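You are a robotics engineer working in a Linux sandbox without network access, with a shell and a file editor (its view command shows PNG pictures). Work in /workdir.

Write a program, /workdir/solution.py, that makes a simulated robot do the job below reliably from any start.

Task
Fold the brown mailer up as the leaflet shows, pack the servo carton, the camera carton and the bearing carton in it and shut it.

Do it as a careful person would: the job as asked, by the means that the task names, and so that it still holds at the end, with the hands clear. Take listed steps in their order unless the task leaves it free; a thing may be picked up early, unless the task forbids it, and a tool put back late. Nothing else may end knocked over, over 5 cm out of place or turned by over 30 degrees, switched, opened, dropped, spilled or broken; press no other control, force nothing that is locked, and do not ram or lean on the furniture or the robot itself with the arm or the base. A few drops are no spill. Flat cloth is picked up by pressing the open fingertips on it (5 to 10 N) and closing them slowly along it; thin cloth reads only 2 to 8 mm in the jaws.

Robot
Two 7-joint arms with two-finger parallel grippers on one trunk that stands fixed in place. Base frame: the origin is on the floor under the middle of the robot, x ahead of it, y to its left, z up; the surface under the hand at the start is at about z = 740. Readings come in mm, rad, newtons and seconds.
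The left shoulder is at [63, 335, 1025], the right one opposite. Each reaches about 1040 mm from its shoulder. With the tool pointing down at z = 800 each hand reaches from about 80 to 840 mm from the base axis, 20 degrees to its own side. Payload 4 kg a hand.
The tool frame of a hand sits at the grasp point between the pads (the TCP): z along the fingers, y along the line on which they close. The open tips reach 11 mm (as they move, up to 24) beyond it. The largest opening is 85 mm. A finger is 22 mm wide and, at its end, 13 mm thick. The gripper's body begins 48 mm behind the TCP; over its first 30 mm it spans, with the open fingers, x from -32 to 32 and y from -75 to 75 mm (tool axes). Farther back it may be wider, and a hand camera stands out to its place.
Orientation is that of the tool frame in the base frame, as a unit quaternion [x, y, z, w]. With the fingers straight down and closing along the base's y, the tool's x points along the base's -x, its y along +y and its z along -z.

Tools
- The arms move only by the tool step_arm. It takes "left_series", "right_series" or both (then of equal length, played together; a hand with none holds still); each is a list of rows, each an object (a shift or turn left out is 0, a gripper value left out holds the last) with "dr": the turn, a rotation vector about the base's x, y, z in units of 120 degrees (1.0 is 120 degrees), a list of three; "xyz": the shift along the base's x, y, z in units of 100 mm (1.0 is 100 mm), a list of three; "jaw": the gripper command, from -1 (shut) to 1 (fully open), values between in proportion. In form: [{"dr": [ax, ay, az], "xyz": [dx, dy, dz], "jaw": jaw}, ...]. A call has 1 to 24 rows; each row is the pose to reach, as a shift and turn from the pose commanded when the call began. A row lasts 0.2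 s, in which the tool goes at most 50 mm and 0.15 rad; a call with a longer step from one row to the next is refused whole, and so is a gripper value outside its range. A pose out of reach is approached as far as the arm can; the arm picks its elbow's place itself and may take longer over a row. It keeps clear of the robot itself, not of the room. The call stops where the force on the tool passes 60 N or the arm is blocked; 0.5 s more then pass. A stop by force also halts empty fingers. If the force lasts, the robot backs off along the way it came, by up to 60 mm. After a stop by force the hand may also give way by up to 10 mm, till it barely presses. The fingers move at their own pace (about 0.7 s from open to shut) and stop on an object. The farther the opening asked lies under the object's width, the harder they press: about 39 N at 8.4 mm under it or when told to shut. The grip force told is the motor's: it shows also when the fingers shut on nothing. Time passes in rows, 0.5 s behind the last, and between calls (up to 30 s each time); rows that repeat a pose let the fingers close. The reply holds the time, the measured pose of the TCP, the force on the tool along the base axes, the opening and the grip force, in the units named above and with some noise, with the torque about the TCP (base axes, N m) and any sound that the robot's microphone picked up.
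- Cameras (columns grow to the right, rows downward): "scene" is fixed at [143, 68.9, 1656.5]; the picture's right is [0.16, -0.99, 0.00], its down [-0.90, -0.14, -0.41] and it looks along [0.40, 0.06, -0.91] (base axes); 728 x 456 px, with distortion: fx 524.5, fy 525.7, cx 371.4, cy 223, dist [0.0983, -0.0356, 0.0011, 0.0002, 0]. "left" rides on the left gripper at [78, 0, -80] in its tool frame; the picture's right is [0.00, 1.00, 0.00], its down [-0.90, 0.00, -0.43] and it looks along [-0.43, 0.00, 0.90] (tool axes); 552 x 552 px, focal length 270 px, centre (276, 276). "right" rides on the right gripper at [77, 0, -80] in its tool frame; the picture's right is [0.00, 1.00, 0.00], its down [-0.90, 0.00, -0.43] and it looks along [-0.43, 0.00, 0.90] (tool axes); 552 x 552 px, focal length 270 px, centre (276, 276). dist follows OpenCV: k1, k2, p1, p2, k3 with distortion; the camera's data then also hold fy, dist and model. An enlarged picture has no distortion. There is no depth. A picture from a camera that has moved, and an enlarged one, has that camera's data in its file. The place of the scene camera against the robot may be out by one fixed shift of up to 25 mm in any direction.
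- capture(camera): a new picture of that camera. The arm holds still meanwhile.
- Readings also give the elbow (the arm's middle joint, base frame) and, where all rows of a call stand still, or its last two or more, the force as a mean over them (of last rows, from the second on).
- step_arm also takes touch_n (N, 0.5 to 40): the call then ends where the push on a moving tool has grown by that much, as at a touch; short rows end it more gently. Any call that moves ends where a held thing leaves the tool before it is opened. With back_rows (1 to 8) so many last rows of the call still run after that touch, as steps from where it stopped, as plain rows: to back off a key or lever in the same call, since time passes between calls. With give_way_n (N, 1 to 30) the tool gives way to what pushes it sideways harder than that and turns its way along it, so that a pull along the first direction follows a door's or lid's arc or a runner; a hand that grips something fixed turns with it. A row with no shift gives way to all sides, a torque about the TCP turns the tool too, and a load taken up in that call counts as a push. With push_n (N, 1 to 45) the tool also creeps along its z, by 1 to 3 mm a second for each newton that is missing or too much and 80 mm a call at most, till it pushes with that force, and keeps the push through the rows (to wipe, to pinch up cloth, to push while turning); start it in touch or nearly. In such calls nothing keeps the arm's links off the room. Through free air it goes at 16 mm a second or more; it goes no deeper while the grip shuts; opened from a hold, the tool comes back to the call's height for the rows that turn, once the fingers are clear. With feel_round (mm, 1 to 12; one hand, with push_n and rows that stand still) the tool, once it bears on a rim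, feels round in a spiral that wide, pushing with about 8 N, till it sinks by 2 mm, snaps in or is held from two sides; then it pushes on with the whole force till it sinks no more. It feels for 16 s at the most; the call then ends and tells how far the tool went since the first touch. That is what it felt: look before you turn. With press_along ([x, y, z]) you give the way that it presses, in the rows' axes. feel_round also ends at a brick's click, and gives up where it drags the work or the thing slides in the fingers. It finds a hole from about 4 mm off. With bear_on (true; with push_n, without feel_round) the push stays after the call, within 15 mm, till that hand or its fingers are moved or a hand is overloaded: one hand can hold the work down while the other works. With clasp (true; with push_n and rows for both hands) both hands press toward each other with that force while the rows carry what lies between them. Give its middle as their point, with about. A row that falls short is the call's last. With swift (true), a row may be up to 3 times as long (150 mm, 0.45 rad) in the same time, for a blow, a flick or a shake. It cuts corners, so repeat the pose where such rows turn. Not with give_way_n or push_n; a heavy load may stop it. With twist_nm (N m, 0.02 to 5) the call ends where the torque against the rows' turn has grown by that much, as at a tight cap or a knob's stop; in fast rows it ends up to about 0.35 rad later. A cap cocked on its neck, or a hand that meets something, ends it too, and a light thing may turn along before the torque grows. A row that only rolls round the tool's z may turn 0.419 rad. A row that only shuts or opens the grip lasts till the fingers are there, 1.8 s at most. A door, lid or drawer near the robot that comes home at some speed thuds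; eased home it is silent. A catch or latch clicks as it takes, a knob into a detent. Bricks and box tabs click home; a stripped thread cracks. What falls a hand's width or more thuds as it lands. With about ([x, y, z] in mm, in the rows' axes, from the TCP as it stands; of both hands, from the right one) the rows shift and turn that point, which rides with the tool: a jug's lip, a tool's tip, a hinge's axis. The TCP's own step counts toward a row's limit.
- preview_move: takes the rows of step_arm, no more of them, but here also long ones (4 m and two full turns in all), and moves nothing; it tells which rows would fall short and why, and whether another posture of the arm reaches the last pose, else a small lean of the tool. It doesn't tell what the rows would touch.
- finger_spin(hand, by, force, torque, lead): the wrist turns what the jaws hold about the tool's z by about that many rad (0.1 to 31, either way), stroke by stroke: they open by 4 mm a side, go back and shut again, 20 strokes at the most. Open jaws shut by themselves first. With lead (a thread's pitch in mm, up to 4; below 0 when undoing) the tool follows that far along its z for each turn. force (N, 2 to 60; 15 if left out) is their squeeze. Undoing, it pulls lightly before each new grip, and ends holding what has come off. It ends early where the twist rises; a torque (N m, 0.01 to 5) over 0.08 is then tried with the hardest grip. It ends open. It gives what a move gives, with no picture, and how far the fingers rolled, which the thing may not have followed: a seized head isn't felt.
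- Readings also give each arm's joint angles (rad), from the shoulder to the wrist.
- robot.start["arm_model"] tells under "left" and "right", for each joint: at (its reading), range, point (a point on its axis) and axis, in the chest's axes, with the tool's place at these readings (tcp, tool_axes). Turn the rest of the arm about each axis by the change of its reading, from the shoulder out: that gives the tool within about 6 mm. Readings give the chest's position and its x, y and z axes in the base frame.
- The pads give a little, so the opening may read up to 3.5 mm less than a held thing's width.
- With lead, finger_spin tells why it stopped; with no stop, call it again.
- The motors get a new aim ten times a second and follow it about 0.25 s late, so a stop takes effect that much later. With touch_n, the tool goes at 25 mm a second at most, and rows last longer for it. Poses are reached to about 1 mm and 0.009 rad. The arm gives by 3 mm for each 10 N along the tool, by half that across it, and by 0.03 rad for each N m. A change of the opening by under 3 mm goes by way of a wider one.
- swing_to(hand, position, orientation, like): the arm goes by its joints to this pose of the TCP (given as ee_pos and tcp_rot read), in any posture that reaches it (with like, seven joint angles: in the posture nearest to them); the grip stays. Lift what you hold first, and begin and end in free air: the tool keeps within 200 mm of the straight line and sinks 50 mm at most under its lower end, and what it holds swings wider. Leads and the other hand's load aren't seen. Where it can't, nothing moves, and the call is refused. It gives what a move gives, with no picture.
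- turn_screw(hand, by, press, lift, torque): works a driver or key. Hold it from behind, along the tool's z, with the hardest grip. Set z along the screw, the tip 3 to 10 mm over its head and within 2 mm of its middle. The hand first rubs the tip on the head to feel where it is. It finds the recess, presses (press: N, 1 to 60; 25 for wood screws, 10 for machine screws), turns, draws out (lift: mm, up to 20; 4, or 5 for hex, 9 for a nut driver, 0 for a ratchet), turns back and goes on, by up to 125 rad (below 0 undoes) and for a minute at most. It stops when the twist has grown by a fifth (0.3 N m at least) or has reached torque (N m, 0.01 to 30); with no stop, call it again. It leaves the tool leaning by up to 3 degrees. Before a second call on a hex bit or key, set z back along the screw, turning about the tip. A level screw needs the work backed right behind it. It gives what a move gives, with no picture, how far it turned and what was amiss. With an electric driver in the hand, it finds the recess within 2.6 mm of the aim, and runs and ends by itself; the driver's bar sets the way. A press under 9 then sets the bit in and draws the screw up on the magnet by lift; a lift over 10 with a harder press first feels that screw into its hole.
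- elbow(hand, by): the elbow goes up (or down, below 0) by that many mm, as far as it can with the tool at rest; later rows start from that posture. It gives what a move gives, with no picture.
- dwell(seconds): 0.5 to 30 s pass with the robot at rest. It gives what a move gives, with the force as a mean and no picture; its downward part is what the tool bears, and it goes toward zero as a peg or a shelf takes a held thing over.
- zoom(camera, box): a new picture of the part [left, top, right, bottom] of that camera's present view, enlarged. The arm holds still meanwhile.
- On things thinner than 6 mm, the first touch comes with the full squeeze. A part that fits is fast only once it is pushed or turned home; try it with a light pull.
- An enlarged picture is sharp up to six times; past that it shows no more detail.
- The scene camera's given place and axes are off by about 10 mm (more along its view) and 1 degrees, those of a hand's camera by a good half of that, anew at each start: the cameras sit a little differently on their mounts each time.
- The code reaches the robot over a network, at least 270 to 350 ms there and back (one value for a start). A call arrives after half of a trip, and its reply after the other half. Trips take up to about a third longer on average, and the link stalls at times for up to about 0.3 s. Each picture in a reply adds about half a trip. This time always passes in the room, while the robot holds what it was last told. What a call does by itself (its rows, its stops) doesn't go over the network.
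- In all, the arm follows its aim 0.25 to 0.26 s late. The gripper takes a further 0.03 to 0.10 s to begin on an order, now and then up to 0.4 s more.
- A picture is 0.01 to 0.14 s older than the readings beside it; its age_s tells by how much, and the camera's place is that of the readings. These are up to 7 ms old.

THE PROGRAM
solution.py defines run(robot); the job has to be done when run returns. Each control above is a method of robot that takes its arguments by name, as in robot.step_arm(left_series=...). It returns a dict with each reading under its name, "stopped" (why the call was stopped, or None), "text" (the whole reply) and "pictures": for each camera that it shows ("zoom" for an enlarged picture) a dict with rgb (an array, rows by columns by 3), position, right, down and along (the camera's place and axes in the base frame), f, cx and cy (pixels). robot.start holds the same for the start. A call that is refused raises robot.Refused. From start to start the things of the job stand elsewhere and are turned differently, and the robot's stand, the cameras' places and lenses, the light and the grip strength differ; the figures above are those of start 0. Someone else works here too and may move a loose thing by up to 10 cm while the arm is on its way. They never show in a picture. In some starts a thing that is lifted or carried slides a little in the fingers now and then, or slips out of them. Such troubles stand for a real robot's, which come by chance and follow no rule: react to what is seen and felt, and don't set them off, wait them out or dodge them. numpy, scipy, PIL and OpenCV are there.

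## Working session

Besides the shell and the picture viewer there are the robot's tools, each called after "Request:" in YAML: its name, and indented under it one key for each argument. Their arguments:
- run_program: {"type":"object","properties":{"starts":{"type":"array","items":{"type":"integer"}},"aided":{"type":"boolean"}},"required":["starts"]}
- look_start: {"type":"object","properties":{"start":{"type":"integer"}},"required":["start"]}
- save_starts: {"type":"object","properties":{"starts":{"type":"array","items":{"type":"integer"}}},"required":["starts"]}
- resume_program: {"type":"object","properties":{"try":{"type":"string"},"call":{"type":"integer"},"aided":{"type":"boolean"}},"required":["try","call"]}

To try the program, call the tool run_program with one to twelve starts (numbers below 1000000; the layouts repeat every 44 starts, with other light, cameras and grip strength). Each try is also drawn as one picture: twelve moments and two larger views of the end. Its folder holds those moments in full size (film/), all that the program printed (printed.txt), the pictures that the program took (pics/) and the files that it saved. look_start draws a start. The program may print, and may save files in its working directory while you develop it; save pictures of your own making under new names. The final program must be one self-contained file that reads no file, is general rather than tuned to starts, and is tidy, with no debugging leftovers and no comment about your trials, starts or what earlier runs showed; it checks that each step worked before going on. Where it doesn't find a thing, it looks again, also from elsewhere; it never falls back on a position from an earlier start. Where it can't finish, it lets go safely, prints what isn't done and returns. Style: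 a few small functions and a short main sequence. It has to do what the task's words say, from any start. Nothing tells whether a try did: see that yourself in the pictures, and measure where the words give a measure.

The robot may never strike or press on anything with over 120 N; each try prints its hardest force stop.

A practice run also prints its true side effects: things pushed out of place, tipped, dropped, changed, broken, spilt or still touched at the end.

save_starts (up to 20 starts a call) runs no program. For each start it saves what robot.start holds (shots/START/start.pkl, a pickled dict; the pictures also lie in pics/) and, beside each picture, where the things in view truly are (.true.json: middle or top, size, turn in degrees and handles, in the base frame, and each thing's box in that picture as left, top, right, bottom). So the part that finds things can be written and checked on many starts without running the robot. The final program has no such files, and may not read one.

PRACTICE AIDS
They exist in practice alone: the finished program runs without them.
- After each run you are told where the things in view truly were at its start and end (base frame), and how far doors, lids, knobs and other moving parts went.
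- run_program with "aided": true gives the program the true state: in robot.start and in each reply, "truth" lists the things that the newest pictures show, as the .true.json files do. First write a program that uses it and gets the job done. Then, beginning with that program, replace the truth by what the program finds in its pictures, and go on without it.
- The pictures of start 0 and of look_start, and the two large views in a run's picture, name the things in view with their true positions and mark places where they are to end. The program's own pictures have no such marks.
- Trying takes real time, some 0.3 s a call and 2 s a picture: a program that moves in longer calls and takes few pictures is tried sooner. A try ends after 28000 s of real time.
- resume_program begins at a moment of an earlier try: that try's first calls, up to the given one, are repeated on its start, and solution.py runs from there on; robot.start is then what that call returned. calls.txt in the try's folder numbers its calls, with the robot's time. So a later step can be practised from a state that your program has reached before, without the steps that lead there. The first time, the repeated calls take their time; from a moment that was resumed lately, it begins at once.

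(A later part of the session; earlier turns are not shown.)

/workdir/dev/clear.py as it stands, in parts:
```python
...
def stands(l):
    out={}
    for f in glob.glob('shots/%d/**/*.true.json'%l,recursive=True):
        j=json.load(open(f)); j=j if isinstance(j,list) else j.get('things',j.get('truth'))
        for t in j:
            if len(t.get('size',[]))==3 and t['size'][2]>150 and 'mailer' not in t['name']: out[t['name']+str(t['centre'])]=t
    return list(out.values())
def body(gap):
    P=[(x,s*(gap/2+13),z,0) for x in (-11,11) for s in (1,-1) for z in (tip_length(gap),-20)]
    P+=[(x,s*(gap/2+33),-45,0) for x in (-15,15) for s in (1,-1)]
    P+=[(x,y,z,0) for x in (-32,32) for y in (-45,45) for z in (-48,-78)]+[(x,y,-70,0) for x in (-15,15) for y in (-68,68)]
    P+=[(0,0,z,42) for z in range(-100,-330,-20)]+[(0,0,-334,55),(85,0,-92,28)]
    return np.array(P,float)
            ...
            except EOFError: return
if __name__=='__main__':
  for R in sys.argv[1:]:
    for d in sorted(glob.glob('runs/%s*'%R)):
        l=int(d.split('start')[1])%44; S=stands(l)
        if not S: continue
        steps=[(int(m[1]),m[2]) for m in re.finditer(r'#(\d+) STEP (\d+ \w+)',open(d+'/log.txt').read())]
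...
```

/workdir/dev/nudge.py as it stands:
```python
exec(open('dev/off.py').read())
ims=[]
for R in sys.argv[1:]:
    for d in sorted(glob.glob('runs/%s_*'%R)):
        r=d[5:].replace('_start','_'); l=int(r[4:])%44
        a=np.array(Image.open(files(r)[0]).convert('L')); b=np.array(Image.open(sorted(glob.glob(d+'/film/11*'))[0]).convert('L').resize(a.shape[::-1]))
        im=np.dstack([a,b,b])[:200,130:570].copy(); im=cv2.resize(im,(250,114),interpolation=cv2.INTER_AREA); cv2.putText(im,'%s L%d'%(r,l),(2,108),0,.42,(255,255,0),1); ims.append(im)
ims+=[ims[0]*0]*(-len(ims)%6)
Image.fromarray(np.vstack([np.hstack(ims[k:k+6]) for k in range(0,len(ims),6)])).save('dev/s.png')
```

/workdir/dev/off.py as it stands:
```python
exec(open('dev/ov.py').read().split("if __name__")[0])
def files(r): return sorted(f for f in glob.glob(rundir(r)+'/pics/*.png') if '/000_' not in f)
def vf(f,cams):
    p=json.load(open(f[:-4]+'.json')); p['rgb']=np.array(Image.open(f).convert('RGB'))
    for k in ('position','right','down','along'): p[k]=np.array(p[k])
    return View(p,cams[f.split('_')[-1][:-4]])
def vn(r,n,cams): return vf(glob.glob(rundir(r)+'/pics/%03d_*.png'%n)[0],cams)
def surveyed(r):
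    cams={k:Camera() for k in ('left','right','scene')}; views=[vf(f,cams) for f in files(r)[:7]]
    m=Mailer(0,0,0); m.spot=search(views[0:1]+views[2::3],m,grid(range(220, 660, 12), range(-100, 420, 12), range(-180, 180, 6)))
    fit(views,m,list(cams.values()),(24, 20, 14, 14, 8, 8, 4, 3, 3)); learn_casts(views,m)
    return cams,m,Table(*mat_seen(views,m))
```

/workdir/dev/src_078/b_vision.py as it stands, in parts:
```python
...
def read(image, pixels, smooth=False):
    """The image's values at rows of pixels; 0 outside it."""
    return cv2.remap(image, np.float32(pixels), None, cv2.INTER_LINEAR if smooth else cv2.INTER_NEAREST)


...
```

Request:
run_program:
  starts: [460,483,140,136,49,58,81,53]
  aided: true

```text
start 460: the program ran to its end; ended at 1334 s after 621 calls; force stops 0; side effects: none; picture: runs/079_start460/film.png
truly, at the start (base frame, mm): brown mailer middle [353.0, 103.0, 741.0], turned -56.0 degrees; servo carton middle [520.0, -96.0, 750.0], turned -19.0 degrees; brown mailer inside top [356.0, 105.0, 742.0], turned -56.0 degrees; camera carton middle [569.0, -3.0, 748.0], turned 44.0 degrees; bearing carton middle [298.0, -78.0, 748.0], turned 167.0 degrees; blue plug middle [478.0, -335.0, 745.0], turned -90.0 degrees; brown mailer left lid wing middle [432.0, 276.0, 741.0], turned to 0.0 degrees (shut 90.0, open 0.0); brown mailer lid middle [487.0, 193.0, 741.0], turned to -0.0 degrees (shut 90.0, open 0.0); brown mailer tuck flap middle [551.0, 236.0, 741.0], turned to -0.0 degrees (shut 90.0, open 0.0); brown mailer right inner wall middle [455.0, -49.0, 741.0], turned to -0.0 degrees (shut 90.0, open 0.0); brown mailer back wall middle [421.0, 148.0, 741.0], turned to -0.0 degrees (shut 90.0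, open 0.0); brown mailer left back ear middle [360.0, 236.0, 741.0], turned to 0.0 degrees (shut 90.0, open 0.0); blue plug middle [478.0, -395.0, 745.0], turned -90.0 degrees; brown mailer right lid wing middle [543.0, 110.0, 741.0], turned to 0.0 degrees (shut 90.0, open 0.0); leaflet middle [735.0, 215.0, 873.0], turned -94.0 degrees; brown mailer right wall top middle [437.0, -22.0, 741.0], turned to -0.0 degrees (shut 90.0, open 0.0)
truly, at the end (base frame, mm): brown mailer middle [468.0, 127.0, 741.0], turned -83.0 degrees; pin cap middle [360.0, 468.0, 752.0], turned 90.0 degrees; gear arm middle [360.0, 545.0, 757.0], turned -90.0 degrees; pin cap middle [295.0, 468.0, 752.0], turned 90.0 degrees; brown mailer right wall top middle [478.0, 43.0, 802.0], turned to 85.2 degrees (shut 90.0, open 0.0); claw link middle [295.0, 545.0, 757.0], turned -90.0 degrees; parts board middle [410.0, 520.0, 747.0], turned -90.0 degrees; gear cover middle [488.0, 478.0, 756.0], turned -90.0 degrees; brown mailer right front ear middle [449.0, 39.0, 770.0], turned to 89.4 degrees (shut 90.0, open 0.0); right claw finger middle [482.0, 562.0, 764.0], turned -90.0 degrees; brown mailer right lid wing middle [478.0, 51.0, 778.0], turned to 91.3 degrees (shut 90.0, open 0.0); brown mailer right outer wall middle [479.0, 40.0, 772.0], turned to 89.6 degrees (shut 90.0, open 0.0); brown mailer right inner wall middle [478.0, 46.0, 773.0], turned to 94.1 degrees (shut 90.0, open 0.0); brown mailer lid middle [468.0, 127.0, 800.0], turned to 91.0 degrees (shut 90.0, open 0.0); brown mailer front wall middle [416.0, 120.0, 771.0], turned to 89.3 degrees (shut 90.0, open 0.0); brown mailer tuck flap middle [419.0, 121.0, 771.0], turned to 88.6 degrees (shut 90.0, open 0.0)
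truly, parts that move: brown mailer left lid wing turns from 90 (shut) to 0 (open) degrees: 0 at the start, 0 to 165.1 on the way, 91.2 at the end; brown mailer lid turns from 90 (shut) to 0 (open) degrees: -0 at the start, -0.1 to 91.2 on the way, 91 at the end; brown mailer tuck flap turns from 90 (shut) to 0 (open) degrees: -0 at the start, -35.7 to 116.3 on the way, 88.6 at the end; brown mailer right inner wall turns from 90 (shut) to 0 (open) degrees: -0 at the start, -0 to 125 on the way, 94.1 at the end; brown mailer back wall turns from 90 (shut) to 0 (open) degrees: -0 at the start, -0.1 to 92.4 on the way, 91.1 at the end; brown mailer left back ear turns from 90 (shut) to 0 (open) degrees: 0 at the start, -1 to 157.2 on the way, 89.4 at the end; brown mailer right lid wing turns from 90 (shut) to 0 (open) degrees: 0 at the start, 0 to 163.8 on the way, 91.3 at the end; brown mailer right wall top turns from 90 (shut) to 0 (open) degrees: -0 at the start, -2.8 to 89.1 on the way, 85.2 at the end
The mailer is folded, packed and shut.

start 483: the program ran to its end; ended at 1343 s after 601 calls; force stops 0; side effects: none; picture: runs/079_start483/film.png
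truly, at the start (base frame, mm): brown mailer middle [438.0, 196.0, 741.0], turned -77.0 degrees; servo carton middle [563.0, -21.0, 750.0], turned -115.0 degrees; brown mailer inside top [442.0, 197.0, 742.0], turned -77.0 degrees; camera carton middle [697.0, 122.0, 748.0], turned -16.0 degrees; bearing carton middle [671.0, 11.0, 748.0], turned -73.0 degrees; brown mailer left back ear middle [492.0, 318.0, 741.0], turned to 0.0 degrees (shut 90.0, open 0.0); brown mailer left lid wing middle [573.0, 330.0, 741.0], turned to 0.0 degrees (shut 90.0, open 0.0); brown mailer left wall top middle [404.0, 342.0, 741.0], turned to -0.0 degrees (shut 90.0, open 0.0); brown mailer left outer wall middle [411.0, 310.0, 741.0], turned to -0.0 degrees (shut 90.0, open 0.0); brown mailer left inner wall middle [396.0, 374.0, 741.0], turned to -0.0 degrees (shut 90.0, open 0.0); brown mailer back wall middle [518.0, 214.0, 741.0], turned to -0.0 degrees (shut 90.0, open 0.0); brown mailer lid middle [596.0, 233.0, 741.0], turned to -0.0 degrees (shut 90.0, open 0.0); brown mailer tuck flap middle [670.0, 251.0, 741.0], turned to -0.0 degrees (shut 90.0, open 0.0); pin cap middle [510.0, 568.0, 752.0], turned 90.0 degrees; brown mailer left front ear middle [336.0, 281.0, 741.0], turned to -0.0 degrees (shut 90.0, open 0.0); brown mailer right inner wall middle [481.0, 18.0, 741.0], turned to -0.0 degrees (shut 90.0, open 0.0)
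truly, at the end (base frame, mm): brown mailer left wall top middle [484.0, 275.0, 802.0], turned to 87.2 degrees (shut 90.0, open 0.0); pin cap middle [510.0, 568.0, 752.0], turned 90.0 degrees; claw link middle [445.0, 645.0, 757.0], turned -90.0 degrees; brown mailer right wall top middle [511.0, 108.0, 802.0], turned to 87.9 degrees (shut 90.0, open 0.0); brown mailer left front ear middle [455.0, 270.0, 770.0], turned to 89.4 degrees (shut 90.0, open 0.0); brown mailer left outer wall middle [484.0, 278.0, 772.0], turned to 89.6 degrees (shut 90.0, open 0.0); brown mailer left lid wing middle [486.0, 268.0, 778.0], turned to 89.2 degrees (shut 90.0, open 0.0); brown mailer left inner wall middle [485.0, 272.0, 773.0], turned to 92.1 degrees (shut 90.0, open 0.0); brown mailer right front ear middle [483.0, 104.0, 770.0], turned to 89.4 degrees (shut 90.0, open 0.0); gear arm middle [510.0, 645.0, 757.0], turned -90.0 degrees; brown mailer right outer wall middle [512.0, 105.0, 772.0], turned to 89.6 degrees (shut 90.0, open 0.0); brown mailer right lid wing middle [511.0, 115.0, 778.0], turned to 89.9 degrees (shut 90.0, open 0.0); brown mailer right inner wall middle [511.0, 112.0, 773.0], turned to 91.4 degrees (shut 90.0, open 0.0); blue lead middle [521.0, -265.0, 742.0]; parts board middle [560.0, 620.0, 747.0], turned -90.0 degrees; brown mailer lid middle [498.0, 192.0, 801.0], turned to 90.2 degrees (shut 90.0, open 0.0)
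truly, parts that move: brown mailer left back ear turns from 90 (shut) to 0 (open) degrees: 0 at the start, -1 to 146.6 on the way, 91.2 at the end; brown mailer left lid wing turns from 90 (shut) to 0 (open) degrees: 0 at the start, 0 to 161.6 on the way, 89.2 at the end; brown mailer left wall top turns from 90 (shut) to 0 (open) degrees: -0 at the start, -2.9 to 88 on the way, 87.2 at the end; brown mailer left outer wall turns from 90 (shut) to 0 (open) degrees: -0 at the start, -0.1 to 90.5 on the way, 89.6 at the end; brown mailer left inner wall turns from 90 (shut) to 0 (open) degrees: -0 at the start, -0 to 126.6 on the way, 92.1 at the end; brown mailer back wall turns from 90 (shut) to 0 (open) degrees: -0 at the start, -0.1 to 92.4 on the way, 91 at the end; brown mailer lid turns from 90 (shut) to 0 (open) degrees: -0 at the start, -0 to 90.4 on the way, 90.2 at the end; brown mailer tuck flap turns from 90 (shut) to 0 (open) degrees: -0 at the start, -36.8 to 112.1 on the way, 89.4 at the end
The mailer is folded, packed and shut.

start 140: the program ran to its end; ended at 1391 s after 671 calls; force stops 0; side effects: none; picture: runs/079_start140/film.png
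truly, at the start (base frame, mm): brown mailer middle [328.0, 199.0, 741.0], turned -113.0 degrees; servo carton middle [623.0, -79.0, 750.0], turned 13.0 degrees; brown mailer inside top [331.0, 198.0, 742.0], turned -113.0 degrees; camera carton middle [506.0, -87.0, 748.0], turned -2.0 degrees; bearing carton middle [594.0, -4.0, 748.0], turned 97.0 degrees; brown mailer left back ear middle [443.0, 266.0, 741.0], turned to 0.0 degrees (shut 90.0, open 0.0); brown mailer left lid wing middle [516.0, 228.0, 741.0], turned to 0.0 degrees (shut 90.0, open 0.0); brown mailer left inner wall middle [399.0, 368.0, 741.0], turned to -0.0 degrees (shut 90.0, open 0.0); brown mailer left wall top middle [386.0, 338.0, 741.0], turned to -0.0 degrees (shut 90.0, open 0.0); brown mailer left outer wall middle [373.0, 307.0, 741.0], turned to -0.0 degrees (shut 90.0, open 0.0); gear cover middle [488.0, 528.0, 756.0], turned -90.0 degrees; leaflet middle [740.0, 181.0, 873.0], turned -91.0 degrees; brown mailer lid middle [477.0, 136.0, 741.0], turned to -0.0 degrees (shut 90.0, open 0.0); brown mailer back wall middle [403.0, 167.0, 741.0], turned to -0.0 degrees (shut 90.0, open 0.0); pin cap middle [360.0, 518.0, 752.0], turned 90.0 degrees; brown mailer left front ear middle [295.0, 328.0, 741.0], turned to -0.0 degrees (shut 90.0, open 0.0)
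truly, at the end (base frame, mm): pin cap middle [360.0, 518.0, 752.0], turned 90.0 degrees; pin cap middle [295.0, 518.0, 752.0], turned 90.0 degrees; brown mailer right wall top middle [493.0, 62.0, 802.0], turned to 84.9 degrees (shut 90.0, open 0.0); gear arm middle [360.0, 595.0, 757.0], turned -90.0 degrees; gear cover middle [488.0, 528.0, 756.0], turned -90.0 degrees; parts board middle [410.0, 570.0, 747.0], turned -90.0 degrees; claw link middle [295.0, 595.0, 757.0], turned -90.0 degrees; brown mailer right front ear middle [465.0, 56.0, 770.0], turned to 89.4 degrees (shut 90.0, open 0.0); brown mailer right outer wall middle [494.0, 60.0, 772.0], turned to 89.6 degrees (shut 90.0, open 0.0); brown mailer right lid wing middle [493.0, 70.0, 778.0], turned to 90.9 degrees (shut 90.0, open 0.0); brown mailer right inner wall middle [493.0, 66.0, 773.0], turned to 94.4 degrees (shut 90.0, open 0.0); right claw finger middle [482.0, 612.0, 764.0], turned -90.0 degrees; brown mailer left wall top middle [456.0, 227.0, 802.0], turned to 83.1 degrees (shut 90.0, open 0.0); brown mailer lid middle [475.0, 145.0, 800.0], turned to 91.4 degrees (shut 90.0, open 0.0); brown mailer front wall middle [425.0, 133.0, 771.0], turned to 89.7 degrees (shut 90.0, open 0.0); brown mailer tuck flap middle [427.0, 134.0, 771.0], turned to 88.2 degrees (shut 90.0, open 0.0)
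truly, parts that move: brown mailer left back ear turns from 90 (shut) to 0 (open) degrees: 0 at the start, -1 to 150.7 on the way, 91.1 at the end; brown mailer left lid wing turns from 90 (shut) to 0 (open) degrees: 0 at the start, 0 to 164.4 on the way, 90.3 at the end; brown mailer left inner wall turns from 90 (shut) to 0 (open) degrees: -0 at the start, -0 to 128.4 on the way, 96.1 at the end; brown mailer left wall top turns from 90 (shut) to 0 (open) degrees: -0 at the start, -3.4 to 87.3 on the way, 83.1 at the end; brown mailer left outer wall turns from 90 (shut) to 0 (open) degrees: -0 at the start, -0.1 to 90.5 on the way, 89.6 at the end; brown mailer lid turns from 90 (shut) to 0 (open) degrees: -0 at the start, -0.8 to 91.5 on the way, 91.4 at the end; brown mailer back wall turns from 90 (shut) to 0 (open) degrees: -0 at the start, -0.1 to 92.4 on the way, 90.7 at the end; brown mailer left front ear turns from 90 (shut) to 0 (open) degrees: -0 at the start, -10.7 to 146.7 on the way, 89.4 at the end
put_in: the servo carton is not in the fingers
put_in: the servo carton is not in the fingers
The mailer is folded, packed and shut.

start 136: the program ran to its end; ended at 1377 s after 618 calls; force stops 0; side effects: none; picture: runs/079_start136/film.png
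truly, at the start (base frame, mm): brown mailer middle [341.0, 227.0, 741.0], turned -120.0 degrees; servo carton middle [385.0, -72.0, 750.0], turned 44.0 degrees; brown mailer inside top [344.0, 225.0, 742.0], turned -120.0 degrees; camera carton middle [481.0, -74.0, 748.0], turned 68.0 degrees; bearing carton middle [609.0, -19.0, 748.0], turned -126.0 degrees; leaflet middle [747.0, 261.0, 873.0], turned -94.0 degrees; brown mailer left lid wing middle [531.0, 231.0, 741.0], turned to 0.0 degrees (shut 90.0, open 0.0); brown mailer left back ear middle [464.0, 279.0, 741.0], turned to 0.0 degrees (shut 90.0, open 0.0); brown mailer left inner wall middle [433.0, 385.0, 741.0], turned to -0.0 degrees (shut 90.0, open 0.0); brown mailer left wall top middle [417.0, 357.0, 741.0], turned to -0.0 degrees (shut 90.0, open 0.0); brown mailer left outer wall middle [400.0, 329.0, 741.0], turned to -0.0 degrees (shut 90.0, open 0.0); brown mailer right lid wing middle [431.0, 59.0, 741.0], turned to 0.0 degrees (shut 90.0, open 0.0); gear cover middle [488.0, 528.0, 756.0], turned -90.0 degrees; brown mailer lid middle [480.0, 146.0, 741.0], turned to -0.0 degrees (shut 90.0, open 0.0); brown mailer back wall middle [411.0, 186.0, 741.0], turned to -0.0 degrees (shut 90.0, open 0.0); brown mailer right back ear middle [356.0, 95.0, 741.0], turned to 0.0 degrees (shut 90.0, open 0.0)
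truly, at the end (base frame, mm): brown mailer middle [475.0, 148.0, 741.0], turned -78.0 degrees; pin cap middle [360.0, 518.0, 752.0], turned 90.0 degrees; pin cap middle [295.0, 518.0, 752.0], turned 90.0 degrees; gear arm middle [360.0, 595.0, 757.0], turned -90.0 degrees; gear cover middle [488.0, 528.0, 756.0], turned -90.0 degrees; parts board middle [410.0, 570.0, 747.0], turned -90.0 degrees; brown mailer right wall top middle [493.0, 65.0, 802.0], turned to 85.1 degrees (shut 90.0, open 0.0); claw link middle [295.0, 595.0, 757.0], turned -90.0 degrees; brown mailer right front ear middle [465.0, 59.0, 770.0], turned to 89.5 degrees (shut 90.0, open 0.0); right claw finger middle [482.0, 612.0, 764.0], turned -90.0 degrees; brown mailer right outer wall middle [493.0, 62.0, 772.0], turned to 89.6 degrees (shut 90.0, open 0.0); brown mailer right lid wing middle [493.0, 73.0, 778.0], turned to 90.1 degrees (shut 90.0, open 0.0); brown mailer right inner wall middle [492.0, 68.0, 773.0], turned to 94.2 degrees (shut 90.0, open 0.0); brown mailer left wall top middle [458.0, 230.0, 802.0], turned to 86.4 degrees (shut 90.0, open 0.0); brown mailer lid middle [477.0, 148.0, 800.0], turned to 92.6 degrees (shut 90.0, open 0.0); brown mailer front wall middle [426.0, 137.0, 771.0], turned to 91.0 degrees (shut 90.0, open 0.0)
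truly, parts that move: brown mailer left lid wing turns from 90 (shut) to 0 (open) degrees: 0 at the start, 0 to 164.8 on the way, 90.7 at the end; brown mailer left back ear turns from 90 (shut) to 0 (open) degrees: 0 at the start, -1 to 152.3 on the way, 89.4 at the end; brown mailer left inner wall turns from 90 (shut) to 0 (open) degrees: -0 at the start, -0 to 126.2 on the way, 92.9 at the end; brown mailer left wall top turns from 90 (shut) to 0 (open) degrees: -0 at the start, -2.9 to 88.8 on the way, 86.4 at the end; brown mailer left outer wall turns from 90 (shut) to 0 (open) degrees: -0 at the start, -0 to 90.6 on the way, 89.6 at the end; brown mailer right lid wing turns from 90 (shut) to 0 (open) degrees: 0 at the start, 0 to 163 on the way, 90.1 at the end; brown mailer lid turns from 90 (shut) to 0 (open) degrees: -0 at the start, -0.1 to 92.6 on the way, 92.6 at the end; brown mailer back wall turns from 90 (shut) to 0 (open) degrees: -0 at the start, -0.1 to 92.4 on the way, 89.5 at the end
The mailer is folded, packed and shut.

start 49: the program ran to its end; ended at 1382 s after 634 calls; force stops 0; side effects: none; picture: runs/079_start49/film.png
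truly, at the start (base frame, mm): brown mailer middle [410.0, 283.0, 741.0], turned -107.0 degrees; servo carton middle [442.0, -27.0, 750.0], turned -147.0 degrees; brown mailer inside top [414.0, 282.0, 742.0], turned -107.0 degrees; camera carton middle [710.0, -7.0, 748.0], turned 25.0 degrees; bearing carton middle [563.0, 28.0, 748.0], turned -55.0 degrees; brown mailer left back ear middle [517.0, 362.0, 741.0], turned to 0.0 degrees (shut 90.0, open 0.0); brown mailer left outer wall middle [444.0, 396.0, 741.0], turned to -0.0 degrees (shut 90.0, open 0.0); brown mailer left wall top middle [453.0, 427.0, 741.0], turned to -0.0 degrees (shut 90.0, open 0.0); brown mailer left inner wall middle [463.0, 458.0, 741.0], turned to -0.0 degrees (shut 90.0, open 0.0); brown mailer back wall middle [488.0, 259.0, 741.0], turned to -0.0 degrees (shut 90.0, open 0.0); brown mailer left lid wing middle [594.0, 332.0, 741.0], turned to 0.0 degrees (shut 90.0, open 0.0); brown mailer left front ear middle [364.0, 408.0, 741.0], turned to -0.0 degrees (shut 90.0, open 0.0); brown mailer lid middle [565.0, 236.0, 741.0], turned to -0.0 degrees (shut 90.0, open 0.0); brown mailer front wall middle [332.0, 307.0, 741.0], turned to 0.0 degrees (shut 90.0, open 0.0); red plug middle [529.0, -374.0, 746.0], turned -90.0 degrees; pin cap middle [410.0, 568.0, 752.0], turned 90.0 degrees
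truly, at the end (base frame, mm): pin cap middle [345.0, 568.0, 752.0], turned 90.0 degrees; pin cap middle [410.0, 568.0, 752.0], turned 90.0 degrees; brown mailer left wall top middle [484.0, 280.0, 802.0], turned to 84.3 degrees (shut 90.0, open 0.0); claw link middle [345.0, 645.0, 757.0], turned -90.0 degrees; gear arm middle [410.0, 645.0, 757.0], turned -90.0 degrees; brown mailer left front ear middle [455.0, 277.0, 770.0], turned to 89.4 degrees (shut 90.0, open 0.0); blue lead middle [421.0, -265.0, 742.0]; parts board middle [460.0, 620.0, 747.0], turned -90.0 degrees; brown mailer left outer wall middle [484.0, 283.0, 772.0], turned to 89.6 degrees (shut 90.0, open 0.0); gear cover middle [538.0, 578.0, 756.0], turned -90.0 degrees; brown mailer right wall top middle [504.0, 113.0, 802.0], turned to 88.2 degrees (shut 90.0, open 0.0); brown mailer left lid wing middle [486.0, 273.0, 778.0], turned to 91.9 degrees (shut 90.0, open 0.0); brown mailer left inner wall middle [484.0, 277.0, 773.0], turned to 94.9 degrees (shut 90.0, open 0.0); brown mailer right front ear middle [475.0, 109.0, 770.0], turned to 89.4 degrees (shut 90.0, open 0.0); blue plug middle [528.0, -235.0, 745.0], turned -90.0 degrees; brown mailer right outer wall middle [504.0, 110.0, 772.0], turned to 89.5 degrees (shut 90.0, open 0.0)
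truly, parts that move: brown mailer left back ear turns from 90 (shut) to 0 (open) degrees: 0 at the start, -1 to 151.1 on the way, 91.1 at the end; brown mailer left outer wall turns from 90 (shut) to 0 (open) degrees: -0 at the start, -0.1 to 91.2 on the way, 89.6 at the end; brown mailer left wall top turns from 90 (shut) to 0 (open) degrees: -0 at the start, -1.6 to 88.4 on the way, 84.3 at the end; brown mailer left inner wall turns from 90 (shut) to 0 (open) degrees: -0 at the start, -0 to 126.8 on the way, 94.9 at the end; brown mailer back wall turns from 90 (shut) to 0 (open) degrees: -0 at the start, -0.1 to 92.4 on the way, 90.5 at the end; brown mailer left lid wing turns from 90 (shut) to 0 (open) degrees: 0 at the start, 0 to 165.3 on the way, 91.9 at the end; brown mailer left front ear turns from 90 (shut) to 0 (open) degrees: -0 at the start, -9.2 to 149.6 on the way, 89.4 at the end; brown mailer lid turns from 90 (shut) to 0 (open) degrees: -0 at the start, -0 to 91.8 on the way, 91.7 at the end
The mailer is folded, packed and shut.

start 58: the program ran to its end; ended at 1455 s after 666 calls; force stops 0; side effects: none; picture: runs/079_start58/film.png
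truly, at the start (base frame, mm): brown mailer middle [423.0, 299.0, 741.0], turned -109.0 degrees; servo carton middle [405.0, -16.0, 750.0], turned -57.0 degrees; brown mailer inside top [427.0, 298.0, 742.0], turned -109.0 degrees; camera carton middle [483.0, -92.0, 748.0], turned 90.0 degrees; bearing carton middle [542.0, -15.0, 748.0], turned 90.0 degrees; brown mailer right inner wall middle [363.0, 126.0, 741.0], turned to -0.0 degrees (shut 90.0, open 0.0); brown mailer right wall top middle [374.0, 157.0, 741.0], turned to -0.0 degrees (shut 90.0, open 0.0); brown mailer right outer wall middle [384.0, 188.0, 741.0], turned to -0.0 degrees (shut 90.0, open 0.0); brown mailer right back ear middle [463.0, 172.0, 741.0], turned to 0.0 degrees (shut 90.0, open 0.0); brown mailer back wall middle [500.0, 272.0, 741.0], turned to -0.0 degrees (shut 90.0, open 0.0); brown mailer right lid wing middle [543.0, 151.0, 741.0], turned to 0.0 degrees (shut 90.0, open 0.0); brown mailer left outer wall middle [462.0, 410.0, 741.0], turned to -0.0 degrees (shut 90.0, open 0.0); brown mailer front wall middle [347.0, 326.0, 741.0], turned to 0.0 degrees (shut 90.0, open 0.0); brown mailer left back ear middle [534.0, 373.0, 741.0], turned to 0.0 degrees (shut 90.0, open 0.0); brown mailer right front ear middle [313.0, 225.0, 741.0], turned to -0.0 degrees (shut 90.0, open 0.0); brown mailer left front ear middle [383.0, 426.0, 741.0], turned to -0.0 degrees (shut 90.0, open 0.0)
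truly, at the end (base frame, mm): brown mailer middle [492.0, 193.0, 741.0], turned -81.0 degrees; pin cap middle [410.0, 568.0, 752.0], turned 90.0 degrees; brown mailer left wall top middle [480.0, 276.0, 802.0], turned to 83.7 degrees (shut 90.0, open 0.0); parts board middle [460.0, 620.0, 747.0], turned -90.0 degrees; brown mailer left front ear middle [451.0, 272.0, 770.0], turned to 89.5 degrees (shut 90.0, open 0.0); blue lead middle [421.0, -265.0, 742.0]; brown mailer right wall top middle [505.0, 109.0, 802.0], turned to 86.1 degrees (shut 90.0, open 0.0); brown mailer left outer wall middle [479.0, 279.0, 772.0], turned to 89.6 degrees (shut 90.0, open 0.0); gear cover middle [538.0, 578.0, 756.0], turned -90.0 degrees; brown mailer left lid wing middle [482.0, 269.0, 778.0], turned to 91.6 degrees (shut 90.0, open 0.0); brown mailer right front ear middle [477.0, 105.0, 770.0], turned to 89.5 degrees (shut 90.0, open 0.0); blue plug middle [528.0, -235.0, 745.0], turned -90.0 degrees; brown mailer right outer wall middle [506.0, 106.0, 772.0], turned to 89.6 degrees (shut 90.0, open 0.0); brown mailer right lid wing middle [506.0, 117.0, 778.0], turned to 90.9 degrees (shut 90.0, open 0.0); brown mailer right inner wall middle [505.0, 112.0, 773.0], turned to 93.2 degrees (shut 90.0, open 0.0); brown mailer lid middle [494.0, 193.0, 800.0], turned to 91.7 degrees (shut 90.0, open 0.0)
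truly, parts that move: brown mailer right inner wall turns from 90 (shut) to 0 (open) degrees: -0 at the start, -0 to 126.9 on the way, 93.2 at the end; brown mailer right wall top turns from 90 (shut) to 0 (open) degrees: -0 at the start, -3.3 to 89.9 on the way, 86.1 at the end; brown mailer right outer wall turns from 90 (shut) to 0 (open) degrees: -0 at the start, -1.1 to 90.5 on the way, 89.6 at the end; brown mailer right back ear turns from 90 (shut) to 0 (open) degrees: 0 at the start, -7.5 to 148.8 on the way, 89.5 at the end; brown mailer back wall turns from 90 (shut) to 0 (open) degrees: -0 at the start, -0.1 to 92.4 on the way, 90 at the end; brown mailer right lid wing turns from 90 (shut) to 0 (open) degrees: 0 at the start, -0.6 to 164.5 on the way, 90.9 at the end; brown mailer left outer wall turns from 90 (shut) to 0 (open) degrees: -0 at the start, -0.1 to 90.6 on the way, 89.6 at the end; brown mailer front wall turns from 90 (shut) to 0 (open) degrees: 0 at the start, 0 to 142 on the way, 90.4 at the end
make_room: the servo carton is not in the fingers
put_in: the servo carton is not in the fingers
The mailer is folded, packed and shut.

start 81: the program ran to its end; ended at 1332 s after 614 calls; force stops 0; side effects: none; picture: runs/079_start81/film.png
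truly, at the start (base frame, mm): brown mailer middle [303.0, 188.0, 741.0], turned -106.0 degrees; servo carton middle [375.0, -76.0, 750.0], turned -46.0 degrees; brown mailer inside top [307.0, 187.0, 742.0], turned -106.0 degrees; camera carton middle [503.0, -65.0, 748.0], turned 156.0 degrees; bearing carton middle [659.0, -49.0, 748.0], turned 178.0 degrees; blue plug middle [479.0, -285.0, 745.0], turned -90.0 degrees; brown mailer left lid wing middle [487.0, 239.0, 741.0], turned to 0.0 degrees (shut 90.0, open 0.0); gear cover middle [488.0, 528.0, 756.0], turned -90.0 degrees; brown mailer left back ear middle [410.0, 268.0, 741.0], turned to 0.0 degrees (shut 90.0, open 0.0); brown mailer left inner wall middle [354.0, 364.0, 741.0], turned to -0.0 degrees (shut 90.0, open 0.0); brown mailer left wall top middle [345.0, 333.0, 741.0], turned to -0.0 degrees (shut 90.0, open 0.0); brown mailer left outer wall middle [336.0, 301.0, 741.0], turned to -0.0 degrees (shut 90.0, open 0.0); brown mailer right lid wing middle [432.0, 47.0, 741.0], turned to 0.0 degrees (shut 90.0, open 0.0); blue plug middle [479.0, -345.0, 745.0], turned -90.0 degrees; pin cap middle [360.0, 518.0, 752.0], turned 90.0 degrees; leaflet middle [762.0, 220.0, 873.0], turned -89.0 degrees
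truly, at the end (base frame, mm): brown mailer middle [501.0, 193.0, 741.0], turned -83.0 degrees; pin cap middle [360.0, 518.0, 752.0], turned 90.0 degrees; pin cap middle [295.0, 518.0, 752.0], turned 90.0 degrees; gear arm middle [360.0, 595.0, 757.0], turned -90.0 degrees; gear cover middle [488.0, 528.0, 756.0], turned -90.0 degrees; parts board middle [410.0, 570.0, 747.0], turned -90.0 degrees; claw link middle [295.0, 595.0, 757.0], turned -90.0 degrees; brown mailer left wall top middle [490.0, 277.0, 802.0], turned to 83.8 degrees (shut 90.0, open 0.0); right claw finger middle [482.0, 612.0, 764.0], turned -90.0 degrees; brown mailer left front ear middle [461.0, 273.0, 770.0], turned to 89.4 degrees (shut 90.0, open 0.0); brown mailer right wall top middle [512.0, 109.0, 802.0], turned to 85.0 degrees (shut 90.0, open 0.0); brown mailer left outer wall middle [490.0, 279.0, 772.0], turned to 89.6 degrees (shut 90.0, open 0.0); brown mailer left lid wing middle [491.0, 268.0, 779.0], turned to 92.8 degrees (shut 90.0, open 0.0); brown mailer left inner wall middle [491.0, 273.0, 773.0], turned to 95.5 degrees (shut 90.0, open 0.0); blue plug middle [479.0, -285.0, 745.0], turned -90.0 degrees; brown mailer right outer wall middle [512.0, 106.0, 772.0], turned to 89.6 degrees (shut 90.0, open 0.0)
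truly, parts that move: brown mailer left lid wing turns from 90 (shut) to 0 (open) degrees: 0 at the start, 0 to 166.6 on the way, 92.8 at the end; brown mailer left back ear turns from 90 (shut) to 0 (open) degrees: 0 at the start, -0.9 to 154.7 on the way, 91.1 at the end; brown mailer left inner wall turns from 90 (shut) to 0 (open) degrees: -0 at the start, -0 to 126.6 on the way, 95.5 at the end; brown mailer left wall top turns from 90 (shut) to 0 (open) degrees: -0 at the start, -3.6 to 87.6 on the way, 83.8 at the end; brown mailer left outer wall turns from 90 (shut) to 0 (open) degrees: -0 at the start, -0 to 90.6 on the way, 89.6 at the end; brown mailer right lid wing turns from 90 (shut) to 0 (open) degrees: 0 at the start, 0 to 163.3 on the way, 90.1 at the end; brown mailer right inner wall turns from 90 (shut) to 0 (open) degrees: -0 at the start, -0 to 127.1 on the way, 94.3 at the end; brown mailer back wall turns from 90 (shut) to 0 (open) degrees: -0 at the start, -0.1 to 92.4 on the way, 91 at the end
The mailer is folded, packed and shut.

start 53: the program ran to its end; ended at 1336 s after 625 calls; force stops 0; side effects: none; picture: runs/079_start53/film.png
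truly, at the start (base frame, mm): brown mailer middle [345.0, 175.0, 741.0], turned -127.0 degrees; servo carton middle [452.0, -59.0, 750.0], turned -147.0 degrees; brown mailer inside top [348.0, 173.0, 742.0], turned -127.0 degrees; camera carton middle [535.0, -112.0, 748.0], turned 174.0 degrees; bearing carton middle [606.0, -52.0, 748.0], turned 28.0 degrees; brown mailer left back ear middle [473.0, 213.0, 741.0], turned to 0.0 degrees (shut 90.0, open 0.0); brown mailer left wall top middle [435.0, 296.0, 741.0], turned to -0.0 degrees (shut 90.0, open 0.0); brown mailer left outer wall middle [415.0, 269.0, 741.0], turned to -0.0 degrees (shut 90.0, open 0.0); brown mailer left inner wall middle [454.0, 322.0, 741.0], turned to -0.0 degrees (shut 90.0, open 0.0); brown mailer left lid wing middle [535.0, 158.0, 741.0], turned to 0.0 degrees (shut 90.0, open 0.0); blue plug middle [478.0, -335.0, 745.0], turned -90.0 degrees; brown mailer left front ear middle [344.0, 308.0, 741.0], turned to -0.0 degrees (shut 90.0, open 0.0); brown mailer back wall middle [411.0, 126.0, 741.0], turned to -0.0 degrees (shut 90.0, open 0.0); leaflet middle [744.0, 233.0, 873.0], turned -88.0 degrees; brown mailer lid middle [475.0, 79.0, 741.0], turned to -0.0 degrees (shut 90.0, open 0.0); blue plug middle [478.0, -395.0, 745.0], turned -90.0 degrees
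truly, at the end (base frame, mm): brown mailer middle [477.0, 159.0, 741.0], turned -77.0 degrees; pin cap middle [360.0, 468.0, 752.0], turned 90.0 degrees; gear arm middle [360.0, 545.0, 757.0], turned -90.0 degrees; pin cap middle [295.0, 468.0, 752.0], turned 90.0 degrees; claw link middle [295.0, 545.0, 757.0], turned -90.0 degrees; parts board middle [410.0, 520.0, 747.0], turned -90.0 degrees; gear cover middle [488.0, 478.0, 756.0], turned -90.0 degrees; right claw finger middle [482.0, 562.0, 764.0], turned -90.0 degrees; brown mailer right wall top middle [496.0, 77.0, 802.0], turned to 84.1 degrees (shut 90.0, open 0.0); brown mailer right front ear middle [469.0, 70.0, 769.0], turned to 89.5 degrees (shut 90.0, open 0.0); brown mailer left wall top middle [457.0, 241.0, 802.0], turned to 83.8 degrees (shut 90.0, open 0.0); brown mailer right outer wall middle [497.0, 74.0, 772.0], turned to 89.6 degrees (shut 90.0, open 0.0); brown mailer right inner wall middle [495.0, 80.0, 773.0], turned to 95.2 degrees (shut 90.0, open 0.0); brown mailer right lid wing middle [498.0, 85.0, 778.0], turned to 90.4 degrees (shut 90.0, open 0.0); brown mailer left outer wall middle [457.0, 244.0, 772.0], turned to 89.6 degrees (shut 90.0, open 0.0); brown mailer left front ear middle [430.0, 235.0, 769.0], turned to 89.5 degrees (shut 90.0, open 0.0)
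truly, parts that move: brown mailer left back ear turns from 90 (shut) to 0 (open) degrees: 0 at the start, -1 to 150.6 on the way, 90 at the end; brown mailer left wall top turns from 90 (shut) to 0 (open) degrees: -0 at the start, -3.9 to 87 on the way, 83.8 at the end; brown mailer left outer wall turns from 90 (shut) to 0 (open) degrees: -0 at the start, -0 to 90.5 on the way, 89.6 at the end; brown mailer left inner wall turns from 90 (shut) to 0 (open) degrees: -0 at the start, -0 to 125.9 on the way, 95.4 at the end; brown mailer left lid wing turns from 90 (shut) to 0 (open) degrees: 0 at the start, 0 to 164.4 on the way, 90.6 at the end; brown mailer left front ear turns from 90 (shut) to 0 (open) degrees: -0 at the start, -7.5 to 145.3 on the way, 89.5 at the end; brown mailer back wall turns from 90 (shut) to 0 (open) degrees: -0 at the start, -0.1 to 92.4 on the way, 87.8 at the end; brown mailer lid turns from 90 (shut) to 0 (open) degrees: -0 at the start, -0 to 96.3 on the way, 94.4 at the end
The mailer is folded, packed and shut.
```

```bash
cd /workdir; python3 - <<'E'
s=open('dev/clear.py').read()
s=s.replace("S=stands(l)\n","S=stands(l)+([dict(name='leaflet',centre=[762,220],size=[420,193,265],yaw=-89)] if l==37 else [])\n        if l in CH: S.append(dict(name='chart',centre=CH[l],size=[400,163,248],yaw=-90))\n")
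s=s.replace("if __name__","CH={8:(746,-375),4:(746,-375),37:(746,-375),9:(746,-425),5:(796,-325),14:(796,-325),43:(896,-325)}\nif __name__")
s=s.replace("[(x,y,-70,0) for x in (-15,15) for y in (-68,68)]","[(x,y*(50+gap*.29),-65,0) for x in (-15,15) for y in (-1,1)]")
open('dev/clear.py','w').write(s)
E
python3 dev/clear.py 079; W=160 dev/lg 079 'FAILED|STOP|PULL|LOWER'; python3 dev/nudge.py 079
```

```text
079_start136 L 4 [('leaf', [747.0, 261.0]), ('char', (746, -375))]
    5 raise_back l leaf 12 145 step_ [-32, -45, -48] [613, 321, 22]
    20 put_in r leaf 22 462 step_ [-15, 75, -45] [665, -34, 47]
079_start140 L 8 [('leaf', [740.0, 181.0]), ('char', (746, -375))]
    1 make_room r leaf 20 66 step_ [-11, 42, 18] [620, -78, 28]
    5 raise_back l leaf 15 146 step_ [-32, -45, -48] [602, 330, 22]
    23 fold_wing r leaf 17 605 step_ [-32, 45, -48] [605, 33, 116]
    23 fold_wing r char 21 604 step_ [0, 0, -334] [613, 1, 116]
079_start460 L 20 [('leaf', [735.0, 215.0]), ('wiri', [746.0, -425.0])]
    5 raise_back l leaf 13 145 step_ [-32, -45, -48] [603, 321, 23]
079_start483 L 43 [('char', (896, -325))]
079_start49 L 5 [('char', (796, -325))]
079_start53 L 9 [('leaf', [744.0, 233.0]), ('char', (746, -425))]
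    5 raise_back l leaf 14 147 step_ [-32, -45, -48] [602, 339, 23]
    22 fold_tuck r char 18 536 step_ [0, 0, -334] [568, 19, 186]
    23 fold_wing r char 15 558 step_ [0, 0, -334] [617, 16, 117]
079_start58 L 14 [('char', (796, -325))]
    16 put_in r char 14 423 swing [85, 0, -92] [680, -35, 74]
079_start81 L 37 [('leaf', [762, 220]), ('char', (746, -375))]
    1 make_room r leaf 10 49 step_ [-11, 55, 11] [658, -47, 47]
    5 raise_back l leaf 11 137 step_ [-32, -45, -48] [625, 357, 22]
== 079_start49
#57 STOP stopped in row 5 (right hand): the force on the tool changed by as much as was asked; the commanded  [-90 171 280] F[ 1  0 -1] [ -51 -310    8] F[0 0 0
== 079_start53
#43 STOP stopped in row 5 (right hand): the force on the tool changed by as much as was asked; the commanded  [-159  251  279] F[0 0 0] [ 293 -204   15] F[0 1 1
#44 LOWER 6.3 over [ 294 -204   17] F[ 0  0 -1]
#72 STOP stopped in row 5 (right hand): the force on the tool changed by as much as was asked; the commanded  [-159  251  279] F[ 0  1 -1] [ 344 -131    9] F[0 
#73 LOWER 5.9 over [ 345 -131   12] F[1 0 1]
== 079_start58
#55 FAILED the servo carton is not in the fingers [-110  143  280] F[0 0 0] [ 346 -223   52] F[ 0 -1 -1] [ -78.   51. -111.  102.   48.   98.  145.] [  5.  78. 
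#399 FAILED the servo carton is not in the fingers [-18 219 138] F[1 0 0] [-94 -13  84] F[0 0 0] [-67.  59. -90. 107.  53.  74. 136.] [ 31.  65. -71.  78.  75. 
#462 STOP stopped in row 5 (right hand): the force on the tool changed by as much as was asked; the commanded  [-13 222 140] F[-1  0  0] [ 150 -244   11] F[0 0 
#463 LOWER 6.5 over [ 150 -245   13] F[0 0 0]
== 079_start81
== 079_start136
== 079_start140
#394 FAILED the servo carton is not in the fingers [-22 220 141] F[0 0 0] [ -24 -293   22] F[-2 -3 20] [-66.  56. -96. 117.  53.  71. 118.] [-18.  81. -90. 104.
#414 FAILED the servo carton is not in the fingers [-20 222 143] F[0 0 0] [ -27 -307   23] F[-6 -6 26] [-66.  57. -96. 117.  53.  72. 118.] [-20.  71. -80. 112.
#424 STOP stopped in row 5 (right hand): the force on the tool changed by as much as was asked; the commanded  [-24 339 278] F[-1  0  0] [ -29 -307   23] F[1 0 
#425 LOWER 14.7 over [ -28 -307   26] F[0 0 1]
== 079_start460
== 079_start483
02:39
```

View /workdir/dev/s.png

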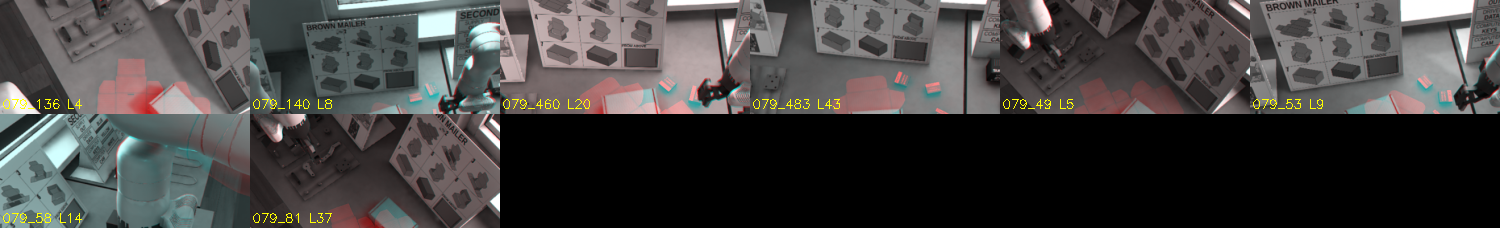

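```bash
cd /workdir; ls; wc -l dev/src/*.py; dev/L 079_start140 16 | head -80
```

```text
__pycache__
dev
pics
runs
shots
solution.py
start0
  183 dev/src/a_geometry.py
  267 dev/src/b_vision.py
  246 dev/src/c_hands.py
  130 dev/src/d_plan.py
  104 dev/src/e_look.py
  180 dev/src/f_cartons.py
  364 dev/src/g_fold.py
   75 dev/src/h_main.py
 1549 total
#384 STEP 16 put_in right servo -12 2.5
#389 carton servo [511.5 -135. 8.2] err [1.5 -2. -0.8] [-22.1, -282.3, 10. ]), 0)
#391 carton servo [512.5 -146.5 8.2] err [2.5 -13.5 -0.8] [-22.1, -282.3, 10. ]), 0)
#394 FAILED the servo carton is not in the fingers [-22 220 141] F[0 0 0] [-24 -293 22] F[-2 -3 20] 
#407 carton servo [513. -158.5 8.2] err [3. -12.5 0.2] [-25. , -294.9, 10. ]), 0)
#409 carton servo [513.5 -158.5 7.5] err [3.5 -12.5 -0.5] [-25. , -294.9, 10. ]), 0)
#411 carton servo [513. -159. 7.5] err [3. -13. -0.5] [-25. , -294.9, 10. ]), 0)
#414 FAILED the servo carton is not in the fingers [-20 222 143] F[0 0 0] [-27 -307 23] F[-6 -6 26] 
#424 STOP stopped in row 5 (right hand): the force on the tool changed by as much as was asked; the commanded [-24 339 278] F[-1 0 0] [-29 -307 23] F[
#425 LOWER 14.7 over [-28 -307 26] F[0 0 1]
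#435 carton servo [508.5 -157. 3.8] err [0.5 -2. 0.8] [-29. , -303.3, 10. ]), 0)
#437 carton servo [510. -169. 3.] err [2. -14. 0.] [-29. , -303.3, 10. ]), 0)
#440 carton servo [509.5 -168.5 2.2] err [1.5 -13.5 -0.8] [-29. , -303.3, 10. ]), 0)
#442 carton servo [510. -169. 2.2] err [2. -14. -0.8] [-29. , -303.3, 10. ]), 0)
#462 carton servo [482. 138. 12.8] err [1. 0. 0.8] [10.6, -11.7, 13. ]), 0)
#462 STEP 17 slide_aside right servo -65
#464 carton servo [482. 138. 12.8] err [1. 0. 0.8] [10.6, -11.7, 13. ]), 0)
#474 carton servo [489.5 107.5 13.5] err [1.5 -0.5 0.5] [10.7, -42.5, 13. ]), 0)
#474 STEP 18 put_in right camera 36 16.5 -15
#477 carton camera [280.5 -82.5 33. ] err [0.5 -0.5 -1. ] [-234.7, -180.8, 8. ]), 0)
#479 carton camera [280. -83. 33.] err [0. -1. -1.] [-234.7, -180.8, 8. ]), 0)
#498 carton camera [477.5 187.5 15.8] err [1.5 0.5 1.8] [16.8, 37.2, 10. ]), 0)
#498 STEP 19 slide_aside right camera 67
#500 carton camera [478. 187. 14.2] err [2. 0. 0.2] [16.8, 37.2, 10. ]), 0)
#509 carton camera [476. 194.5 12.8] err [1. 0.5 -0.2] [17.4, 44.2, 10. ]), 0)
#509 STEP 20 put_in right bearing -2 19.5
#513 carton bearing [367.5 -121. 110.2] err [1.5 -2. 0.2] [-159.2, -236.2, 8. ]), 0)
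#515 carton bearing [367. -120.5 111. ] err [1. -1.5 1. ] [-159.2, -236.2, 8. ]), 0)
#535 carton bearing [484. 151. 12.] err [1. 2. 0.] [15.1, -1.4, 10. ]), 0)
#535 STEP 21 fold_wing left
#560 confirm left wing 90 | Fr 85/86 Ba 85/85 Tu 4/2 LW 90/90 RFE 91/90 RBE 91/90 RO 90/90 RR 86/85 RI 93/95
#560 STEP 22 fold_tuck right
#594 confirm tuck 55 | Fr 85/86 Ba 85/85 Tu 56/55 LFE 91/90 LBE 91/90 LW 90/89 LO 90/91 LR 83/85 LI 96/95
#594 STEP 23 fold_wing right
#613 confirm right wing 90 | Fr 85/86 Ba 86/86 Tu 56/58 LFE 91/90 LW 90/90 LO 90/90 LR 83/85 LI 96/95 RW 91/90 RR 86/85
#613 STEP 24 shut right
#634 confirm lid 92 | Fr 85/86 Ba 91/87 Li 91/92 Tu 88/88 LFE 89/90 LW 90/90 LO 90/90 LR 83/85 LI 96/95 RFE 89/90 RBE 90/88 RW 91/90 RO 90/89 RR 85/85
#634 STEP 25 square_ends right
#666 confirm lid 92 | Fr 90/90 Ba 91/89 Li 91/92 Tu 88/88 LFE 90/90 LW 90/90 LO 90/91 LR 83/85 LI 96/95 RFE 89/90 RW 91/90 RO 90/88 RR 85/85 RI 94/95
#671 END
```

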